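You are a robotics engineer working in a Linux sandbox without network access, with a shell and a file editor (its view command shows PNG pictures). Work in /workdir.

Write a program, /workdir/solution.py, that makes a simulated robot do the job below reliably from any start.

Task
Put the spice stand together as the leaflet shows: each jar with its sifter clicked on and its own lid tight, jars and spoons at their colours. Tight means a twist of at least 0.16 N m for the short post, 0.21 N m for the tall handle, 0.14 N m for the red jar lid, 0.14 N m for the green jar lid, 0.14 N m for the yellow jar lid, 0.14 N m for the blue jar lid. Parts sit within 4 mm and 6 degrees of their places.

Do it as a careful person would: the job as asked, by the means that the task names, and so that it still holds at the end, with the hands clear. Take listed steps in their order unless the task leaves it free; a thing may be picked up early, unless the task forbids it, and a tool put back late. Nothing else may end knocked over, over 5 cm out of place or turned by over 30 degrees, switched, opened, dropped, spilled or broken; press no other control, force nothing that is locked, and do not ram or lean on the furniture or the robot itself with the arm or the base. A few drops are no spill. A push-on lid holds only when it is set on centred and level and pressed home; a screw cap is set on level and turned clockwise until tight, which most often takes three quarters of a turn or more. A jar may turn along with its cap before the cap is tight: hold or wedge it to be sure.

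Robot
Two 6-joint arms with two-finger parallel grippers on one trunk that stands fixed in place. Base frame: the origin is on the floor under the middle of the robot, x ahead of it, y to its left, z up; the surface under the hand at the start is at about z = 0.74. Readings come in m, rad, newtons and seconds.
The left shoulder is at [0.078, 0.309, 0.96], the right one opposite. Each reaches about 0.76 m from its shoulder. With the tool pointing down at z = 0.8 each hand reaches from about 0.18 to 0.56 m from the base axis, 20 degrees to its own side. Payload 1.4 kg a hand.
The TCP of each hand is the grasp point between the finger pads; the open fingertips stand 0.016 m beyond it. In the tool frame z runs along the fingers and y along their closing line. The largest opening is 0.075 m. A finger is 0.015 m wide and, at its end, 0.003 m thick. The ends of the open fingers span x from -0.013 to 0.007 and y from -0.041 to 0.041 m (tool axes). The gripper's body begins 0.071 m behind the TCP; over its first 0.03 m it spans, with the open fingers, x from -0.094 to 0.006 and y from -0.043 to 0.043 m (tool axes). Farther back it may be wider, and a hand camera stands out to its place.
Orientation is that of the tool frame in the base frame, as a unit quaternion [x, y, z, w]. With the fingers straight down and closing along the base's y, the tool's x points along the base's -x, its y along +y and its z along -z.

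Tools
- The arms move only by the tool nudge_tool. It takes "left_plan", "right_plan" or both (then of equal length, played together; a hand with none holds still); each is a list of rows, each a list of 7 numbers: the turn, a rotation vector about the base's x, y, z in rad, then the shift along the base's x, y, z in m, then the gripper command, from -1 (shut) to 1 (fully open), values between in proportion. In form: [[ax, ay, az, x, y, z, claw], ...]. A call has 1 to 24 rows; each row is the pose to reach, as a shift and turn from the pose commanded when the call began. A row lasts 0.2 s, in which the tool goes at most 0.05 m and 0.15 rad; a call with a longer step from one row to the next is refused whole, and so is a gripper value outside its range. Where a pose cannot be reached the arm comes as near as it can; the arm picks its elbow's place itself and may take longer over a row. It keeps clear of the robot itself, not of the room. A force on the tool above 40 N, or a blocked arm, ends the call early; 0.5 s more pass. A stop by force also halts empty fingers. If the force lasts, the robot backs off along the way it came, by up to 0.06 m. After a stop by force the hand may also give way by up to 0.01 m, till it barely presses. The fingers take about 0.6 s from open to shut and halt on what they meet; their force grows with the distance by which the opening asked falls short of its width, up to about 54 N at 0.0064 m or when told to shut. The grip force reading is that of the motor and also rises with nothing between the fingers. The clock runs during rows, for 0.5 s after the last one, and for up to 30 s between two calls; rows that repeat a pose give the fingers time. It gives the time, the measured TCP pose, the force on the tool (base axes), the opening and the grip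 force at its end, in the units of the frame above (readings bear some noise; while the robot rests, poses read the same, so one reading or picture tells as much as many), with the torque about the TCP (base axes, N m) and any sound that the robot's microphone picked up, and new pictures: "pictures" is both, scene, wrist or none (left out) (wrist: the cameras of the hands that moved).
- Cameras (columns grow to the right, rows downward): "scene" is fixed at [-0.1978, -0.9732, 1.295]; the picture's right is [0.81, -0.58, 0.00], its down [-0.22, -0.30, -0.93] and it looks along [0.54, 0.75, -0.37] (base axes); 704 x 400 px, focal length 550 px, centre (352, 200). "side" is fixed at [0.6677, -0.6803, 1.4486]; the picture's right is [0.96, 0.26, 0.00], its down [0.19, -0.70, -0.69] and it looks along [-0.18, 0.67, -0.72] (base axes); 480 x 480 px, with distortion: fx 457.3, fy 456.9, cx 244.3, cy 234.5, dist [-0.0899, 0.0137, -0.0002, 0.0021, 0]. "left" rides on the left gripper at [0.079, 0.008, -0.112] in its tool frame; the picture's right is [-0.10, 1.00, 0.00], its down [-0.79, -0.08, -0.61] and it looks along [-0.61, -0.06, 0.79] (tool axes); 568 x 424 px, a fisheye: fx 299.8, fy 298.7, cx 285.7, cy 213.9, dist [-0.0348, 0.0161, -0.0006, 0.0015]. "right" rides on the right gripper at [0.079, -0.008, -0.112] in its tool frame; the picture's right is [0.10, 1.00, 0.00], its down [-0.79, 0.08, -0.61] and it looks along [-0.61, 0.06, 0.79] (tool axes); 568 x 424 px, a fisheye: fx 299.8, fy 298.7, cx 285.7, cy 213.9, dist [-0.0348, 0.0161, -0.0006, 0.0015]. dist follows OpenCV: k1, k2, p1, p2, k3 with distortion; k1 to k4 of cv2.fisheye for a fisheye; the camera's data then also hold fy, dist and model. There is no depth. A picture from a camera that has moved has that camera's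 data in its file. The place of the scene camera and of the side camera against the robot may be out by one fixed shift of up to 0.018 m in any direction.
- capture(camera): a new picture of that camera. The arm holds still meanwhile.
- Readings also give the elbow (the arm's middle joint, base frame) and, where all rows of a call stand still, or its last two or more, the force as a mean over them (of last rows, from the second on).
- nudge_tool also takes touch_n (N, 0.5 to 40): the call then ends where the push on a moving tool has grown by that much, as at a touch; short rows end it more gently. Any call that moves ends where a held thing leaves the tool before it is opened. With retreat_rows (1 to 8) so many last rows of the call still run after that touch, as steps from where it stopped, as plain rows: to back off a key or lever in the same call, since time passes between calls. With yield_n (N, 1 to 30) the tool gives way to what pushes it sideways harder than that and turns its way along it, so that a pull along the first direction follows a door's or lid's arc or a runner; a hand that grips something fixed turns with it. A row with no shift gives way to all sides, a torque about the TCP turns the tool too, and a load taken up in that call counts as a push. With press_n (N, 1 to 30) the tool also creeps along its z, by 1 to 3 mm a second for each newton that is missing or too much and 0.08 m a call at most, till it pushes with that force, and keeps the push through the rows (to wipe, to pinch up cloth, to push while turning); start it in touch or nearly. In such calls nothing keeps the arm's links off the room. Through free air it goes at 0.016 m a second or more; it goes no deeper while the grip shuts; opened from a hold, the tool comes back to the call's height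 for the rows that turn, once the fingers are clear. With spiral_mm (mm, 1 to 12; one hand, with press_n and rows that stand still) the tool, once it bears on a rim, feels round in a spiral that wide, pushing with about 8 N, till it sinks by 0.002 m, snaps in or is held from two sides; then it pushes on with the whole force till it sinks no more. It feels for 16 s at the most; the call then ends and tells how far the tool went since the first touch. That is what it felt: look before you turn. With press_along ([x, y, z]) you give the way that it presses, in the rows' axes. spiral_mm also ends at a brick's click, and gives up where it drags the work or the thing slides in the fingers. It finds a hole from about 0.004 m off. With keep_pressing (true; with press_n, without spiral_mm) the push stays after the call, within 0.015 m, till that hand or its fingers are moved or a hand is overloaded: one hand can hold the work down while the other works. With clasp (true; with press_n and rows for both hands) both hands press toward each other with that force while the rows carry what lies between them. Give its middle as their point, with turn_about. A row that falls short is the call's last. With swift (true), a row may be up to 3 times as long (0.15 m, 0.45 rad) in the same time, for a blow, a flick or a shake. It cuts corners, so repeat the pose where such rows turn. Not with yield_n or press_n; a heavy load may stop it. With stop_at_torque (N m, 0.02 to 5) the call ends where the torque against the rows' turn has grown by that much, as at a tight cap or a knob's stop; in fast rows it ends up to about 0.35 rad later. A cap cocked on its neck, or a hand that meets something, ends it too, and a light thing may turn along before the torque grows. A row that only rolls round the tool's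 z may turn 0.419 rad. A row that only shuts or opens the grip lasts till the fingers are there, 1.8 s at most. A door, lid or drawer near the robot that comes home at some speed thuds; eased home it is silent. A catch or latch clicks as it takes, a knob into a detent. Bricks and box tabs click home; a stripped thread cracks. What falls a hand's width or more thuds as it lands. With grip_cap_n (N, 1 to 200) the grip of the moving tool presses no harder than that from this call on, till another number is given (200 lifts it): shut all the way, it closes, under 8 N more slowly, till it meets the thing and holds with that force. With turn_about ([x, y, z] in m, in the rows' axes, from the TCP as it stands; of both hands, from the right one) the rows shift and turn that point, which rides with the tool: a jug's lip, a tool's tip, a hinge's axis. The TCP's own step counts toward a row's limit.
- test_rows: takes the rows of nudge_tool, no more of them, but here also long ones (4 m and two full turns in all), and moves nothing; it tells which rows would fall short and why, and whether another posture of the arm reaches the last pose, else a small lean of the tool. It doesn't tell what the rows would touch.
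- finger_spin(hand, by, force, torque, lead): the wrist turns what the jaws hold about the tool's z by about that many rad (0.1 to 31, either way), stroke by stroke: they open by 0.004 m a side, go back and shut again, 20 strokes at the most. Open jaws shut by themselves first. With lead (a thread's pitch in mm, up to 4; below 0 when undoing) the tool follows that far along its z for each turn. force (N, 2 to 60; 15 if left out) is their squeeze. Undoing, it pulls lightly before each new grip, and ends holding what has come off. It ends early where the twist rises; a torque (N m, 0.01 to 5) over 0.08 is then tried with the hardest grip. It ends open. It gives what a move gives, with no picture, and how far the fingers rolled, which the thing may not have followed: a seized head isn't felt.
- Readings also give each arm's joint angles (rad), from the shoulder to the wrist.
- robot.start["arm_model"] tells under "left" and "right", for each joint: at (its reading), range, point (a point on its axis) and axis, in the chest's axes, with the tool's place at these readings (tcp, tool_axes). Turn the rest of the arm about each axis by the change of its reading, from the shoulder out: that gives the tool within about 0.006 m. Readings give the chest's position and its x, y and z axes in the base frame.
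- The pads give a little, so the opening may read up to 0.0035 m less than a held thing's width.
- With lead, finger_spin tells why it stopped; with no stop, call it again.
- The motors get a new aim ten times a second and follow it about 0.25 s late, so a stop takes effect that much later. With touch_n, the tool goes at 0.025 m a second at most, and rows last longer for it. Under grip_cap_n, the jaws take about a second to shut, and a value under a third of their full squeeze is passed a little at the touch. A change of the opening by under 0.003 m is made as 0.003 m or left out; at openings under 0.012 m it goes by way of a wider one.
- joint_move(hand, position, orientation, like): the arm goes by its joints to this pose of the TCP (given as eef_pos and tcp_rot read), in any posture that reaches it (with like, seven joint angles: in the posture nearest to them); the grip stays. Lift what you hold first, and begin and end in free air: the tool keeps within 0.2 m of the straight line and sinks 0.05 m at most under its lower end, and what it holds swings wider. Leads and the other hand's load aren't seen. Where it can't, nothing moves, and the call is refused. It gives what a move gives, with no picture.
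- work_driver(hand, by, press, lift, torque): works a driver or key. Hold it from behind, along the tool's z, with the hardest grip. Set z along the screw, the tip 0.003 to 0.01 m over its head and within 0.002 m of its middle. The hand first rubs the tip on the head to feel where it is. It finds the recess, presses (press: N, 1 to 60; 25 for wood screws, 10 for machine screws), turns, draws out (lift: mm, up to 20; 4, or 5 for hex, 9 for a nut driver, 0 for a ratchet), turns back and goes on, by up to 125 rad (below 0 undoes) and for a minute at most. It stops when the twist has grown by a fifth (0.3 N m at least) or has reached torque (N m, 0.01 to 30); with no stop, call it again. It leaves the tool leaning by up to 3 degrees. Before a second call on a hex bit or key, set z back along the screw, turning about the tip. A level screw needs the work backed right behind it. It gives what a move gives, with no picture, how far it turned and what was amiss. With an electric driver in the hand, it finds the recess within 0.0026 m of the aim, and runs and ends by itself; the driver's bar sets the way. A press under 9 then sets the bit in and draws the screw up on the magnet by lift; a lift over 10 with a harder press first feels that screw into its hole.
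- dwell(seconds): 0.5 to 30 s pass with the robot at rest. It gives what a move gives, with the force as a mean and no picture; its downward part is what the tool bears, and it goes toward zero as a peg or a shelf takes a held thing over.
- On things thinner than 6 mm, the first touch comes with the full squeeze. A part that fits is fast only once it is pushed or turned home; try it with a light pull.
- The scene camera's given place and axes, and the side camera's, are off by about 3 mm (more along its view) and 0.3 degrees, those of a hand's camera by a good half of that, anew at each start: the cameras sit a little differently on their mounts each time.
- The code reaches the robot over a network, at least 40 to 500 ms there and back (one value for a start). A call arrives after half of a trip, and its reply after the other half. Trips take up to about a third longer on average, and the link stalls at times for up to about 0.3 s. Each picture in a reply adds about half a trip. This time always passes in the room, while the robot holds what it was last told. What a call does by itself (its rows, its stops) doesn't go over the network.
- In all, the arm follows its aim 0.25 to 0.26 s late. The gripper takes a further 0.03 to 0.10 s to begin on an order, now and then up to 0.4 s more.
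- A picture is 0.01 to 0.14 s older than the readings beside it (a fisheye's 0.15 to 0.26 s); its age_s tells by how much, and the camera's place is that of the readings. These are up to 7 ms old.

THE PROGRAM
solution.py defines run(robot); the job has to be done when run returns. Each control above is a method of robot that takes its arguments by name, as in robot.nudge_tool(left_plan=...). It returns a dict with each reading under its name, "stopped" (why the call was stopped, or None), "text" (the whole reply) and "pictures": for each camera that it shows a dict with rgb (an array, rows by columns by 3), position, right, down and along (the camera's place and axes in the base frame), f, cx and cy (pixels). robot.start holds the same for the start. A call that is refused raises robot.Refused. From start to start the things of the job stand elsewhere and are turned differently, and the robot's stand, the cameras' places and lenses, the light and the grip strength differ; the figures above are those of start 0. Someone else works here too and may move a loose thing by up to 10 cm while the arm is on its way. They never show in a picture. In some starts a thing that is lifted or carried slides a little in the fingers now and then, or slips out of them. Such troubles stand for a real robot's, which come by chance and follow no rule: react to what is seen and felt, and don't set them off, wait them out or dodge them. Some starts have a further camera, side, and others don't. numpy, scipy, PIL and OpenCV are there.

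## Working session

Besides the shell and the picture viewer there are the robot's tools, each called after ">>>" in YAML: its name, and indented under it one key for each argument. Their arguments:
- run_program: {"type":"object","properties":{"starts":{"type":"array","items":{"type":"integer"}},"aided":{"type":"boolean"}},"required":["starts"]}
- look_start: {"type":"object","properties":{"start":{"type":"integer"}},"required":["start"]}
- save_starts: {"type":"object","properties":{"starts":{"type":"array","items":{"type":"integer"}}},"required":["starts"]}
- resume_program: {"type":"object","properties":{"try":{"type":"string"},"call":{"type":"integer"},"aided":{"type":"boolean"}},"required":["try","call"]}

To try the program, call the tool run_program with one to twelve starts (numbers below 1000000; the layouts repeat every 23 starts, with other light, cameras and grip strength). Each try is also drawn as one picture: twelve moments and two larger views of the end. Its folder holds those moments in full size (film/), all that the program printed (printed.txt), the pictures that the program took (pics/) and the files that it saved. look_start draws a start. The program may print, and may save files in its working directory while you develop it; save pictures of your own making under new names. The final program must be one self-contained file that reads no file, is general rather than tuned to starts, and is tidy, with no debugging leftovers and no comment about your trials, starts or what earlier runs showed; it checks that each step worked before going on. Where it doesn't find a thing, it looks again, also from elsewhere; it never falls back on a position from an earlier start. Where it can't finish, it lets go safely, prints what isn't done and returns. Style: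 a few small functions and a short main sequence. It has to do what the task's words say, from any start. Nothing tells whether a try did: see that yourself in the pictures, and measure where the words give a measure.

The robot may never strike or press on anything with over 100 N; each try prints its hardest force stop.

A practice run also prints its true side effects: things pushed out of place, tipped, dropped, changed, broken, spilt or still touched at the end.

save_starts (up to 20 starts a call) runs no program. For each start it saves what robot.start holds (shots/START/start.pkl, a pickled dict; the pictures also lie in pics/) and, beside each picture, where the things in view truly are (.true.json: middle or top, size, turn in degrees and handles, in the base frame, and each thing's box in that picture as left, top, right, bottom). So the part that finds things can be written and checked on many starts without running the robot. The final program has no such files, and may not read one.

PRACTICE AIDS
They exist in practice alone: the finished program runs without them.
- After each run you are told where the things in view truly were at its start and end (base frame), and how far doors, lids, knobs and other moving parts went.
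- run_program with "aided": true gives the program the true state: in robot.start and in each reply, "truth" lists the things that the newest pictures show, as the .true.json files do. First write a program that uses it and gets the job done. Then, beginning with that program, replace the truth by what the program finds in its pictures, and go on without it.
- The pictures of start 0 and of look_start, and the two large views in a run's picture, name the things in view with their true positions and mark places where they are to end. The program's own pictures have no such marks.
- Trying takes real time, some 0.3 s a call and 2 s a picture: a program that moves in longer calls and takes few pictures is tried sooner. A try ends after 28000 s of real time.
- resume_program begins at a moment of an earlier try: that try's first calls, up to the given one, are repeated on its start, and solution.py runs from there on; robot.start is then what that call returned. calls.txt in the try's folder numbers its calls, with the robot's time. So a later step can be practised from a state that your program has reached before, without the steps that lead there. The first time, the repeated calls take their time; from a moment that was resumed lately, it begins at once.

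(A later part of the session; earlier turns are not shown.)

```bash
cd /workdir && cat src/g_hands.py
```

```text
# ---------------------------------------------------------------- looking and handling

PARK = (0.24, 0.34, 1.0, 0, 0, 0)       # x, y to the arm's own side, z, heading from outward, pitch, roll
LOOKOUTS = [(0.28, 0.20, 1.00, 0, 0, 0), (0.38, 0.29, 1.02, 0, 0.35, 0.5), (0.48, 0.22, 1.00, 0, 0.55, -0.4),
            (0.48, 0.08, 0.99, 0, 0.5, 0.3), (0.37, 0.03, 0.98, -0.5, 0.35, -0.3), (0.27, 0.06, 0.99, 0, 0.05, 0.9),
            (0.38, 0.16, 0.97, 1.0, 0.35, 0), (0.38, 0.16, 0.97, -0.8, 0.3, -0.6)]


def lookout(arm, x, y, z, yaw, pitch, roll):
    heading = np.arctan2(y - 0.3, x - 0.06) + yaw
    return tool_pose([x, arm.side * y, z], arm.side * heading, pitch, arm.side * roll)


class Cell:
    """The two arms, what they know of the table, and what they can do on it."""

    def __init__(self, robot):
        self.robot, self.arms = robot, [Arm(robot, hand) for hand in ("left", "right")]
        self.scene = Scene(self.arms)
        self.planner = Planner(self.scene)
        self.core, self.tours = self.planner.hull, 0
        self.suspects, self.fresh, self.stale, self.upset = set(), set(), False, False

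    def tour(self):
        """Pictures of the table from both hands, each time from somewhat different places."""
        views = []
        for arm in self.arms:
            for place in [] if arm.load else LOOKOUTS:
                whim = self.planner.random.uniform(-1, 1, 6) * [0.03, 0.03, 0.01, 0.2, 0.05, 0.3] * (self.tours > 0)
                pose = lookout(arm, *(place + whim))
                q, spare = ik(arm.side, pose)
                if spare > 0.05 and self.planner.gap(arm, q[None], OPEN)[0] > 0.015:
                    self.travel(arm, pose)
                    views.append(arm.picture())
        self.tours += 1
        return views

    def survey(self):
        """Looks the table over, calibrates the arms and finds the parts."""
        scene, planner = self.scene, self.planner
        for arm in self.arms:
            arm.reset()
        views = self.tour()
        scene.calibrate(views)
        for count in (10, 18, 20):
            for part in scene.all[:count]:
                if part.lost:
                    self.find(part, views)
            for view in views:
                scene.absorb(view)
            if not scene.known:
                raise Trouble("no part is in sight")
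            planner.hull = patch(scene.known)
            self.core = patch([part for part in scene.known if part.round])
        if scene.plate.found:
            planner.taboo.append((scene.plate.middle, 0.1))

    def search(self):
        """Looks the table over again for parts that are missing, have moved, or have not been seen clearly."""
        self.stale = False
        views = self.tour()
        shares = {part: 0 for part in self.scene.all if part.lost and part.parent not in (None, *self.arms)}
        for part in shares:
            part.lost = False
        for view in views:
            for part, share in self.scene.absorb(view).items():
                shares[part] = max(share, shares.get(part, 0))
        for part in self.scene.known:
            part.lost = shares.get(part, 1) < 0.5 and not part.seated
        for part in self.scene.all:
            if part.vague and all(part is not arm.load for arm in self.arms):
                self.find(part, views)

    def find(self, part, views):
        """Finds a part in the pictures, unless an earlier find was clearer. A mounted plate stands for the base."""
        if part.kind in ("post", "handle"):
            return self.find_wooden(part, views)
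        scene = self.scene
        sought = scene.plate if part is scene.base and scene.plate.seated else part
        evidence, pose = scene.find(sought, views, outside(self.planner.hull, GRID).max(-1) < 0.13)
        if sought is not part:
            pose = pose @ inv(sought.pose) @ part.pose
            pose = scene.table.spot(pose[:3, 3], rotvec(pose)[2])
        if part.lost or evidence > max(part.evidence, 0.27):
            scene.put(part, pose, scene.table, sigma(4, 3, 3, 3) if part.kind == "plate" else sigma(0.2, 4, 3, 0.2))
            part.evidence, part.lost = evidence, evidence < (0.5 if part.kind == "sifter" else 0.27)

    def find_wooden(self, part, views):
        """Wood is hard to tell from the table: looks closely at each likely place, and tries the part both ways round."""
        scene, area, ruled_out = self.scene, outside(self.core, GRID).max(-1) < 0.13, []
        for _ in range(6):
            _, pose = scene.find(part, views, area, ruled_out)
            scene.put(part, pose, scene.table, sigma(0.2, 6, 8, 0.2))
            middle, close = shift(part.middle), []
            for arm, tool in self.planner.vantages(part, 3):
                self.travel(arm, tool)
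                close.append(arm.picture())
            part.lost = True
            for view in close:
                self.notice(view)
            rated = [(0, pose), (0, middle @ about(Z, np.pi) @ inv(middle) @ pose)]
            for doubt in (sigma(0, 6, 8, 0), sigma(0, 2, 2, 0)):
                rated = [scene.rate(part, pose, close, doubt) for _, pose in rated]
            scene.put(part, scene.settled(part, max(rated, key=lambda f: f[0])[1]), scene.table, sigma(0.2, 4, 3, 0.2))
            if sum(scene.absorb(view, part).get(part, 0.45) - 0.5 for view in close) > 0:
                part.evidence = 1
                return
            part.lost = True
            ruled_out.append(middle[:3, 3])
            area &= norm((GRID - ruled_out[-1])[..., :2]) > 0.025

    def parking(self, arm):
        """The pose in which a hand waits; its load keeps its tilt."""
        pose = lookout(arm, *PARK)
        if not arm.load:
            return pose
        spots = shift(pose[:3, 3] + np.outer([0.03, 0.09, 0.15], X))
        poses = (spots[:, None] @ SPINS @ frame(arm.pose[:3, :3])).reshape(-1, 4, 4)
        q, spare = ik(arm.side, poses)
        unfit = (spare < 0.1) | (self.planner.gap(arm, q, arm.gap) < 0.02)
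        return poses[(norm(q - ik(arm.side, pose)[0]) + 99 * unfit).argmin()]

    def travel(self, arm, pose):
        """Takes a hand to a pose by a free way, with the other arm out of it."""
        for other in self.arms:
            if other is not arm and stride(other.pose, parked := self.parking(other)) > 1 + bool(other.load):
                other.drive(Way(self.planner, other, ik(other.side, parked)[0]).path())
        arm.drive(Way(self.planner, arm, ik(arm.side, pose)[0]).path())

    def notice(self, view, first=None):
        """Takes in a picture, and notes loose parts that seem gone."""
        support = self.scene.absorb(view, first)
        gone = {part for part, share in support.items() if share < 0.25 and part.parent is self.scene.table
                and norm(part.middle - view.tool[:3, 3]) < (0.35 if part.kind in ("jar", "base") else 0.15)}
        self.stale |= not gone <= self.suspects
        self.suspects |= gone
        self.fresh |= support.keys()
        return support

    def look(self, arm, part, unseen=0):
        """Takes a picture. Gives the share of this part's edges that are where they should be."""
        if arm.load:
            self.scene.loosen(arm.load, np.array([0.15, 0.3, 0.15, 0.3, 0.1, 0.3]) * np.repeat([DEG, MM], 3), arm.pose)
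        view = arm.picture()
        if part.kind == "spoon" and part.seated:
            self.scene.respin(part, view)
        return self.notice(view, part).get(part, unseen)

    def inspect(self, part, good=lambda: True):
        """Looks at a part from up to three sides, till it is seen well. Gives the best share of its edges found."""
        seen = 0
        for arm, tool in self.planner.vantages(part, 3):
            self.travel(arm, tool)
            if part.seated:
                self.scene.jostle(part)
            seen = max(seen, share := self.look(arm, part))
            if share >= 0.5 and good():
                break
        return seen

    def watch(self, arm, pose):
        """Looks for each loose jar that could have been moved to where the hand is going."""
        centres, radii = arm_balls(arm.side, ik(arm.side, pose)[0], OPEN)
        low = centres[centres[:, 2] - radii < SKY - 0.01]
        for jar in self.scene.jars if len(low) and getattr(arm.load, "kind", None) != "jar" else []:
            if jar.found and jar.loose and jar not in self.fresh and jar.distance(low).min() < 0.11:
                for _, tool in self.planner.vantages(jar, 1, [arm]):
                    self.travel(arm, tool)
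                    self.look(arm, jar)

    def descend(self, arm, part, pose):
        """Comes down to the pose that the function gives, once a look from above has shown that all is as it was."""
        seen, self.fresh = 0, set()
        for rise in self.planner.descent(arm, pose()):
            self.travel(arm, shift(rise * Z) @ pose())
            seen = self.check_load(arm) if arm.load else self.look(arm, part)
            if rise:
                self.watch(arm, pose() @ shift(0.03 * Z))
            if self.stale:
                raise Trouble("something has been moved")
        return seen

    def opening(self, arm, part, tool, width):
        """The widest useful opening that keeps the fingers off the neighbours."""
        others = [other for other in self.scene.known if other is not part]
        q = ik(arm.side, tool @ shift(np.outer([0, -0.02, -0.04], Z)))[0]
        for play in (0.012, 0.008):
            gaps = self.planner.part_gaps(others, *arm_balls(arm.side, q, min(width + 2 * play, OPEN)))
            if gaps.min() > 3 * MM and aim_gap(arm, q, width + 2 * play).min() > 0:
                return min(width + 2 * play, OPEN)
        return width + 2 * PLAY

    def reach_for(self, arm, part, tool, width):
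        """Brings the open fingers round a part, looking at it on the way. Where the closing line slants,
        they narrow step by step to stay over the table, and close gently, the upper one first."""
        arm.opening = self.opening(arm, part, part.pose @ tool, width)
        for inspected in (False, True):
            seen = self.descend(arm, part, lambda: part.pose @ tool @ shift(-0.06 * Z))
            arm.glide(part.pose @ tool @ shift(-0.02 * Z))
            if self.look(arm, part, seen) >= 0.36 or inspected:
                break
            arm.glide(arm.pose @ shift(-0.04 * Z))
            if self.inspect(part) < 0.36:
                part.lost = not part.seated
                raise Trouble(f"the {part.name} is not where it was")
        pose = part.pose @ tool
        short, slant = pose @ shift(-self.planner.shortfall(arm, pose, width) * Z), pose[2, 1]
        if abs(slant) < 0.15:
            arm.settle(short, within=1.3 * MM)
            return
        arm.settle(pose @ shift(-0.02 * Z), within=2 * MM)
        arm.jaws(width + 2 * PLAY)
        arm.settle(short @ shift(-0.003 * Z), within=1.3 * MM)
        self.look(arm, part)
        arm.jaws(width + 1.2 * PLAY)
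        arm.settle(part.pose @ tool @ shift(-np.sign(slant) * MM * Y), within=1.3 * MM)
        arm.jaws(0, 6)

    def pick(self, move):
        """Takes a part and lifts it."""
        arm, part, scene = move.arm, move.part, self.scene
        ways = grips(part.kind, part.colour)
        width, point = ways.widths[move.grip], ways.points[move.grip]
        self.reach_for(arm, part, move.tool, width)
        arm.jaws(0, GRIPS[part.kind][3])
        if not -4.5 * MM < arm.gap - width < 3 * MM:
            self.stale = True
            raise Trouble(f"the fingers missed the {part.name}")
        arm.origin, local = part.pose, inv(arm.pose) @ part.pose
        axis, point = local[:3, 2], apply(local, point)
        square = frame(turn(np.cross(axis, unit(axis * [1, 0, 1]))))
        local = shift(point * [1, 0, 1]) @ square @ shift(-point) @ local
        doubt = np.array([0.7, 1, 0.7, 0.8, 0.3, 0.8] if part.round and not part.lying else [1, 2, 1, 1.5, 0.3, 1.5])
        scene.put(part, arm.pose @ local, arm, doubt * np.repeat([DEG, MM], 3), arm.pose @ shift(point))
        if not part.round:
            scene.loosen(part, sigma(0, 5, 0, 0), part.pose @ shift(ways.points[move.grip]))
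        arm.load, arm.width, part.seated = part, width, False
        arm.glide(shift(0.03 * Z) @ arm.pose, 0.3)
        self.check_load(arm)

    def check_load(self, arm):
        """Measures how a part sits in the fingers, and notices if it has left them."""
        part = arm.load
        seen = self.look(arm, part, 0.4)
        if arm.gap < arm.width - 5 * MM:
            arm.load, part.lost, self.stale = None, True, True
            raise Trouble(f"the {part.name} has left the fingers")
        return seen

    def let_go(self, arm, width):
        """Opens the fingers and draws them back."""
        arm.jaws(min(width + 2 * PLAY, OPEN))
        arm.load, arm.bias = None, arm.bias * 0
        arm.glide(arm.pose @ shift(-0.05 * Z), 0.3)

    def spins(self, arm, goal, rise):
        """The tool poses, in the goal's frame, in which the held part could be brought there, and their costs."""
        part = arm.load
        tools = (SPINS if part.spins(goal) else about(Z, np.arange(-1, 2) * 0.1 * (goal[2, 2] > 0.7))) @ inv(part.local)
        costs = self.planner.rate(arm, part, goal @ tools, np.full(len(tools), arm.width), rise, np.inf, 0, 3 * MM)
        return tools, np.minimum(costs, 99)

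    def spin_for(self, arm, goal, rise):
        tools, costs = self.spins(arm, goal, rise)
        if costs.min() == 99:
            raise Trouble(f"the {arm.load.name} cannot be put there as it is held")
        return tools[costs.argmin()]

    @staticmethod
    def fitted(arm, tool):
        """The tool pose nearest to this one that puts the held part exactly on the goal's axis."""
        D = tool @ arm.load.local
        return about(Z, np.arctan2(D[1, 0] - D[0, 1], D[0, 0] + D[1, 1])) @ inv(arm.load.local)

    def set_down(self, arm, goal, over=0):
        """Puts the held part on the table, or lets go of it a little over it."""
        part, scene = arm.load, self.scene
        tool = self.spin_for(arm, shift(over * Z) @ goal, 0.03)
        self.descend(arm, part, lambda: shift((over + 0.03) * Z) @ goal @ self.fitted(arm, tool))
        goal = shift((over + (scene.settled(part, goal) - goal)[2, 3]) * Z) @ goal
        arm.glide(shift(0.004 * Z) @ goal @ self.fitted(arm, tool), 0.3)
        arm.push([shift(-0.001 * Z) @ goal @ self.fitted(arm, tool)], -2.0 * Z)
        arm.relax()
        scene.put(part, scene.settled(part, part.pose), scene.table, sigma(0.2, 5, 3, 0.2))
        self.let_go(arm, arm.width)
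        self.stale |= self.look(arm, part) < 0.36

    def draw(self, move, force):
        """Slides a part that the hand grips or bears on along the table, and notes where it should then be."""
        arm, part, start = move.arm, move.part, move.arm.pose
        step = (move.goal - part.pose)[:3, 3] * [1, 1, 0]
        poses = between(start, shift(step) @ start, int(norm(step) / (4 * MM)) + 1)
        stopped = arm.push(poses, force[0] * unit(step) - force[1] * Z)
        arm.relax()
        gone = shift((arm.pose - start)[:3, 3] * [1, 1, 0])
        self.scene.put(part, gone @ part.pose, self.scene.table, sigma(0.1, 5, 4, 0.1))
        if stopped:
            raise Trouble(f"the {part.name} does not slide")

    def slide_base(self, move):
        """Slides the base by its stud."""
        arm, width = move.arm, grips("base", None).widths[move.grip]
        self.reach_for(arm, move.part, move.tool, width)
        arm.jaws(0, GRIPS["base"][3])
        if abs(arm.gap - width) > 4.5 * MM:
            raise Trouble("the fingers missed the stud of the base")
        self.draw(move, (5, -1))
        self.let_go(arm, width)
        self.stale |= self.look(arm, move.part) < 0.5

    def pull(self, move):
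        """Draws a part that is too far off to be gripped nearer with the fingertips."""
        arm, part = move.arm, move.part
        arm.jaws(0, GRIPS["press"][3])
        step = move.goal @ inv(part.pose)
        self.descend(arm, part, lambda: shift(0.015 * Z) @ step @ part.pose @ move.tool)
        arm.settle(shift(0.012 * Z) @ part.pose @ move.tool, within=2 * MM)
        self.look(arm, part)
        arm.push([shift(-0.004 * Z) @ part.pose @ move.tool], -3 * Z, 16 * MM * Z)
        self.draw(move, (1.5, 3))
        arm.glide(shift(0.03 * Z) @ arm.pose)
        arm.jaws(OPEN)
        self.stale |= self.look(arm, part) < 0.5

    def carry_out(self, move):
        """Brings a part to another place on the table."""
        if move.part is self.scene.base:
            self.slide_base(move)
        elif move.grip is None:
            self.pull(move)
        else:
            self.pick(move)
            self.set_down(move.arm, move.goal)
```

```bash
cd /workdir && cat src/h_job.py; cat dev/wrapper.py; cat dev/ed.py; grep -rn SOCKET_TOP --include=*.py . | grep -v "^./src_0\|^./runs" | head
```

```text
# ---------------------------------------------------------------- joining the parts

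Thread = namedtuple("Thread", "tight pitch grip")
THREADS = {"post": Thread(0.16, 1.25 * MM, 50), "handle": Thread(0.21, 1.25 * MM, 50), "lid": Thread(0.14, 4 * MM, 60)}
SUNFLOWER = polar(np.sqrt(np.arange(16)), 2.4 * np.arange(16))


class Fitter(Cell):
    """Sets parts into their seats, screws them tight and clicks them home."""

    def probe(self, arm, over, spread):
        """Dabs the held part onto its seat at one spot after another, till it goes in."""
        part = arm.load
        fit, foot, drift, jams = FITS[part.kind], part.local[:3, 3], np.zeros(3), 0

        def spot():
            return (inv(part.place) @ part.pose)[:3, 3]

        def bear(spots, shares):
            if arm.push(over(np.array(spots)), np.outer(shares, -fit.push * Z), foot):
                raise Trouble(f"the {part.name} meets something")

        rim = fit.mouth
        for aside in SUNFLOWER * fit.spacing * spread:
            hop = [aside + drift + (rim + rise * MM) * Z for rise in (5, 5, 5, 3.5, 2, 0.5, -1, -2)]
            bear([spot() * [1, 1, 0] + hop[0] * Z, *hop], [0, 0, 0, 0, 0, 0, 0.2, 0.6, 1])
            drift += 0.3 * (aside - spot()) * [1, 1, 0]
            step = 4 * MM
            while spot()[2] < rim - 1.3 * MM:
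                rim, level = spot()[2], spot() * [0.5, 0.5, 0]
                bear(level + np.outer(np.linspace(rim, max(rim - step, fit.rest - 2 * MM), 4), Z), np.ones(4))
                step = min(2 * step, 12 * MM)
            rim = spot()[2]
            jams += rim < fit.mouth - 7 * MM
            if rim < fit.rest + fit.slack or jams > 3:
                break
        return rim < fit.rest + fit.slack

    def enter(self, arm):
        """Lowers the held part into its seat, feeling for it in ever wider circles."""
        part = arm.load
        mouth, rest, slack, *_ = FITS[part.kind]
        tool = self.spin_for(arm, part.place @ shift(rest * Z), mouth - rest + 0.015)

        def over(spot):
            return part.place @ shift(spot) @ self.fitted(arm, tool)

        self.descend(arm, part, lambda: over((mouth + 0.015) * Z))
        for k, spread in enumerate((1, 1.45, 1.9, 1.25)):
            arm.glide(over((mouth + 6 * MM) * Z), 0.3)
            self.check_load(arm)
            arm.settle(over((mouth + 4 * MM) * Z), part.local[:3, 3], 1.2 * MM)
            entered = self.probe(arm, over, spread)
            self.scene.jostle(part)
            seen = self.check_load(arm)
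            arm.relax()
            miss = (inv(part.place) @ part.pose)[:3, 3]
            if entered and seen >= 0.4 - 0.1 * k and norm(miss[:2]) < 4 * MM and miss[2] < (rest + slack + mouth) / 2:
                return
        raise Trouble(f"the {part.name} does not enter its seat")

    def insert(self, arm):
        """Leaves the held part in its seat. One that slips from the fingers right over it may have fallen in."""
        part = arm.load
        mouth, rest, slack, *_ = FITS[part.kind]
        for hand in self.arms:
            hand.snapped = False
        try:
            self.enter(arm)
        except Trouble:
            if arm.gap > arm.width - 5 * MM or norm((inv(part.place) @ part.pose)[:2, 3]) > 0.01:
                raise
        rest *= part.kind != "spoon"
        yaw = about(Z, rotvec(inv(part.place) @ part.pose)[2] * (not part.round))
        self.scene.put(part, part.place @ shift(rest * Z) @ yaw, part.holder, sigma(1.5, 6, 0.6, 2))
        part.seated = True
        self.let_go(arm, arm.width)
        if not self.sits(arm, part, min(rest + slack + 3 * MM, mouth - 1.5 * MM)):
            part.seated = False
            raise Trouble(f"the {part.name} does not sit in its place")

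    def sits(self, arm, part, height):
        """Whether pictures, if need be from several sides, show a part level in its seat and under this height."""
        def good():
            miss = inv(part.seat) @ part.local
            return miss[2, 3] < height and norm(miss[:2, 3]) < 5 * MM and miss[2, 2] > np.cos(6 * DEG)

        seen = self.look(arm, part)
        if seen < 0.5 or not good():
            self.scene.loosen(part, sigma(1.5, 5, 0.8, 2.5))
            seen = max(seen, self.inspect(part, good))
        if seen < 0.42:
            part.seated, part.lost = False, True
        return part.seated and good()

    def wind(self, arm, part, tool, span, reserve):
        """Turns the gripped part clockwise by up to this angle. Gives the angle reached, and whether the part has
        stood up to the torque that makes it tight, with a reserve for the friction in the joints."""
        (tight, pitch, _), press = THREADS[part.kind], PRESSES[part.kind]
        angles = np.arange(0, span + 8 * DEG, 0.5 * DEG)
        sinks = np.minimum(angles * pitch / (2 * np.pi), max((part.local - part.seat)[2, 3], 0))
        path = part.pose @ shift(np.outer(-sinks, Z)) @ about(Z, -angles) @ tool
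        point, end = apply(inv(tool), tool[2, 3] * Z), len(path) - 16

        def reached():
            return norm(rotvec(inv(path) @ arm.pose)).argmin()

        def holds():
            for lead in (6, 8):
                if arm.push(path[[min(reached() + lead, len(path) - 1)]], -press * Z, point):
                    raise Trouble(f"the {part.name} cannot be turned")
                if arm.moment(part.middle) < 0.6 * tight + 0.05:
                    return False
            return arm.moment(part.middle) > tight + reserve

        firm = holds()
        for _ in range(8):
            if firm or reached() > end - 12:
                break
            stopped = arm.push(path[reached():end + 1:14][:22], -press * Z, point, stop_at_torque=0.13)
            firm = (stopped or arm.moment(part.middle) > tight) and holds()
        part.local = part.local @ shift(-sinks[reached()] * Z)
        return angles[reached()], firm

    def screw(self, part):
        """Turns a part clockwise, stroke by stroke, till it is tight. A lid is pressed down hard meanwhile,
        so that its jar stays put."""
        arm, tool, width, span, cost = self.planner.stroke(part)
        if cost == np.inf:
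            raise Trouble(f"no hand can turn the {part.name}")
        self.reach_for(arm, part, tool, width)
        opening, thread, turned = arm.opening, THREADS[part.kind], 0
        length = FITS[part.kind].rest / thread.pitch * 2 * np.pi
        for _ in range(int((length + 3 * np.pi) / span) + 3):
            arm.settle(part.pose @ tool, within=1.3 * MM)
            arm.jaws(0, thread.grip)
            if abs(arm.gap - width) > 4.5 * MM:
                raise Trouble(f"the {part.name} is not gripped well")
            angle, firm = self.wind(arm, part, tool, span, 0.1 if turned < length + np.pi else 0.06)
            turned += angle
            arm.relax()
            arm.jaws(opening)
            self.scene.jostle(part)
            if firm:
                self.scene.loosen(self.scene.base, sigma(0, 1, 2, 0))
                self.let_go(arm, width)
                if self.sits(arm, part, 3 * MM):
                    return
                break
            back = np.linspace(-angle, 0, int(angle / (7 * DEG)) + 2)
            arm.drive(ik(arm.side, part.pose @ about(Z, back) @ tool)[0], 1)
            self.look(arm, part)
        raise Trouble(f"the {part.name} does not go down tight")

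    def press(self, part):
        """Presses on a sifter with the shut fingertips, harder and harder, till it is heard to snap home."""
        arm, tool, _, _, cost = self.planner.stroke(part, "press", [0])
        if cost == np.inf:
            raise Trouble(f"no hand can press on the {part.name}")
        arm.jaws(0, GRIPS["press"][3])
        self.descend(arm, part, lambda: part.pose @ shift(0.02 * Z) @ tool)
        arm.settle(part.pose @ shift(0.004 * Z) @ tool, 16 * MM * Z, 1.3 * MM)
        for force in (3, 14, 20, 25, 30, 34, 38, 42):
            if arm.push([part.pose @ tool], -force * Z, 16 * MM * Z) or arm.snapped or norm(arm.force) > 34:
                break
        arm.relax()
        arm.glide(shift(0.03 * Z) @ arm.pose)
        arm.jaws(OPEN)
        self.scene.jostle(part)

    def click(self, part):
        """Clicks a sifter home. One that stays silent under two different presses has to be set on anew."""
        for tried in range(3):
            if any(arm.snapped for arm in self.arms):
                self.scene.put(part, part.place, part.holder, sigma(1, 0, 0.3, 1))
                return
            if tried < 2:
                self.press(part)
                self.planner.whim += 2
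        part.seated = False
        raise Trouble(f"the {part.name} does not click")


# ---------------------------------------------------------------- the job

class Job(Fitter):
    """Follows the leaflet part by part, and starts a part anew where something goes wrong."""

    def next_move(self, part):
        """The next move that brings a part nearer to its seat, and whether it ends there."""
        mouth, rest, *_ = FITS[part.kind]
        for yaws in self.planner.facings() if part.kind == "plate" else [[0]]:
            seats = [shift(part.seat[:3, 3]) @ about(Z, yaw) for yaw in yaws]
            goals = [part.holder.pose @ seat @ shift(rest * Z) for seat in seats]
            if move := self.planner.next_move(part, goals, mouth - rest + 0.015):
                for seat, goal in zip(seats, goals):
                    if move.goal is goal:
                        part.seat = seat
                        return move, True
                return move, False
        raise Trouble(f"no hand can bring the {part.name} to its place")

    def fetch(self, part):
        """Gets a part into a hand that can seat it, clearing the way and changing the grip as needed."""
        for _ in range(8):
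            if self.stale or not (part.found and part.holder.found):
                self.search()
            if not (part.found and part.holder.found):
                raise Trouble(f"the {part.name} or its place is not in sight")
            move, last = self.next_move(part)
            if last:
                self.pick(move)
                return move.arm
            self.carry_out(move)
        raise Trouble(f"the {part.name} gets no nearer to its place")

    def berth(self):
        """Slides a base that stands too far off for the work to where the hands reach all round it."""
        for _ in range(8):
            if self.stale or not self.scene.base.found:
                self.search()
            if not self.scene.base.found or remoteness(self.scene.base.middle) < 0.465:
                return
            if not (move := self.planner.berth()):
                raise Trouble("the base cannot be brought nearer")
            self.carry_out(move)

    def make_room(self, parts):
        """Moves those parts that lie too far off, or will lie too near the stand, to where a hand can take them."""
        base, planner = self.scene.base, self.planner
        for _ in range(10):
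            if self.stale:
                self.search()
            hemmed = [part for part in parts if base.found and part.found and part.loose and planner.hemmed(part, part.pose)]
            moves = (planner.clearing(part, [(base.middle, base.radius + 0.03)], 0) for part in hemmed)
            if not (move := next(filter(None, moves), None)):
                return
            self.carry_out(move)

    def mount(self, part):
        if not part.seated:
            self.insert(self.fetch(part))
        if self.stale:
            self.search()
        if part.kind in THREADS:
            self.screw(part)
        elif part.kind == "sifter":
            self.click(part)
        part.done = True

    def free(self, arm):
        """Gets a hand out of touch with everything."""
        arm.reset()
        arm.bias *= 0
        if arm.load and arm.gap < arm.width - 5 * MM:
            arm.load.lost, arm.load, self.stale = True, None, True
        if not arm.load and arm.opening == 0:
            arm.jaws(min(arm.gap + 2 * PLAY, OPEN))
        for _ in range(4):
            if self.planner.gap(arm, arm.joints[None], arm.gap)[0] < 0.012:
                exits = shift(np.outer([0.02, 0.012, 0], Z)) @ arm.pose @ shift(np.outer([0, -0.012, -0.02], Z))
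                q, spare = ik(arm.side, exits)
                arm.glide(exits[(self.planner.gap(arm, q, arm.gap) - (spare < 0)).argmax()], 0.3)

    def put_away(self, arm):
        """Puts the held part back on the table, from where it has to be found afresh."""
        part = arm.load
        spots = self.planner.spots(part, [(self.scene.base.middle, 0.1)], 8)
        spots.insert(0 if arm.origin[2, 3] < TABLE + 0.03 else len(spots), arm.origin)
        for over in (0, 0.008, 0.02, 0.04):
            costs = [self.spins(arm, shift(over * Z) @ spot, 0.03)[1].min() // 3 for spot in spots]
            if min(costs) < 30:
                break
        self.set_down(arm, spots[np.argmin(costs + self.planner.whim * self.planner.random.random(len(costs)))], over)
        part.evidence, self.stale = 0, True

    def recover(self):
        """Frees the hands, finds what has moved, and puts down what is held."""
        for arm in self.arms:
            self.free(arm)
        if self.stale:
            self.search()
        for arm in self.arms:
            if arm.load:
                self.put_away(arm)
        self.upset = False

    def attempt(self, step, *parts):
        """Tries a step several times, each time in a somewhat different way."""
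        self.suspects = set()
        for k in range(7):
            self.planner.whim = 0.5 * k
            try:
                if self.upset:
                    self.recover()
                return step(*parts)
            except (Trouble, self.robot.Refused) as trouble:
                print(trouble)
                self.upset = True
                self.stale |= k % 3 == 2
        return None

    def ease(self, part):
        """How hard it is to take a part as things lie; the easiest goes first."""
        return self.planner.holds(part, part.pose).min() if part.found else np.inf

    def complete(self, step):
        """Does one step of the leaflet. Gives whether all its parts are done."""
        later = sum(self.scene.steps[self.scene.steps.index(step) + 1:], [])
        for _ in range(2):
            self.stale |= any(part.vague for part in self.scene.all)
            self.attempt(self.make_room, later)
            waiting = [part for part in step if not part.done]
            while waiting:
                waiting.sort(key=self.ease)
                self.attempt(self.mount, waiting.pop(0))
            if all(part.done for part in step):
                return True
        return False

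    def park(self):
        for arm in self.arms:
            arm.opening = OPEN
            self.travel(arm, lookout(arm, *PARK))


def run(robot):
    job = Job(robot)
    job.attempt(job.survey)
    job.attempt(job.berth)
    for step in job.scene.steps:
        if not job.complete(step):
            break
    job.attempt(job.park)
    missing = [part.name for step in job.scene.steps for part in step if not part.done]
    print("Not done: " + ", ".join(missing) if missing else "The spice stand is put together.")
import sys; sys.path.insert(0,'/workdir/dev')
from hook import *
run=quiet(whole)
import glob
def path(f): return f if '/' in f else glob.glob('/workdir/src/'+f+'*')[0]
def sub(f,a,b):
    f=path(f); s=open(f).read(); assert s.count(a)==1,(f,s.count(a),a); open(f,'w').write(s.replace(a,b))
def cut(f,a,b,new):
    """replace from the start of a up to (not including) b"""
    f=path(f); s=open(f).read(); assert s.count(a)==1,(f,s.count(a),a); i=s.index(a); j=s.index(b,i+1) if b else len(s); open(f,'w').write(s[:i]+new+s[j:])
./src/b_parts.py:7:BASE_TOP, POST_TOP, PLATE_TOP, SOCKET_TOP, JAR_TOP = 16 * MM, 40 * MM, 8 * MM, 22 * MM, 91 * MM
./dev/sol.py:148:BASE_TOP, POST_TOP, PLATE_TOP, SOCKET_TOP, JAR_TOP = 16 * MM, 40 * MM, 8 * MM, 22 * MM, 91 * MM
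```

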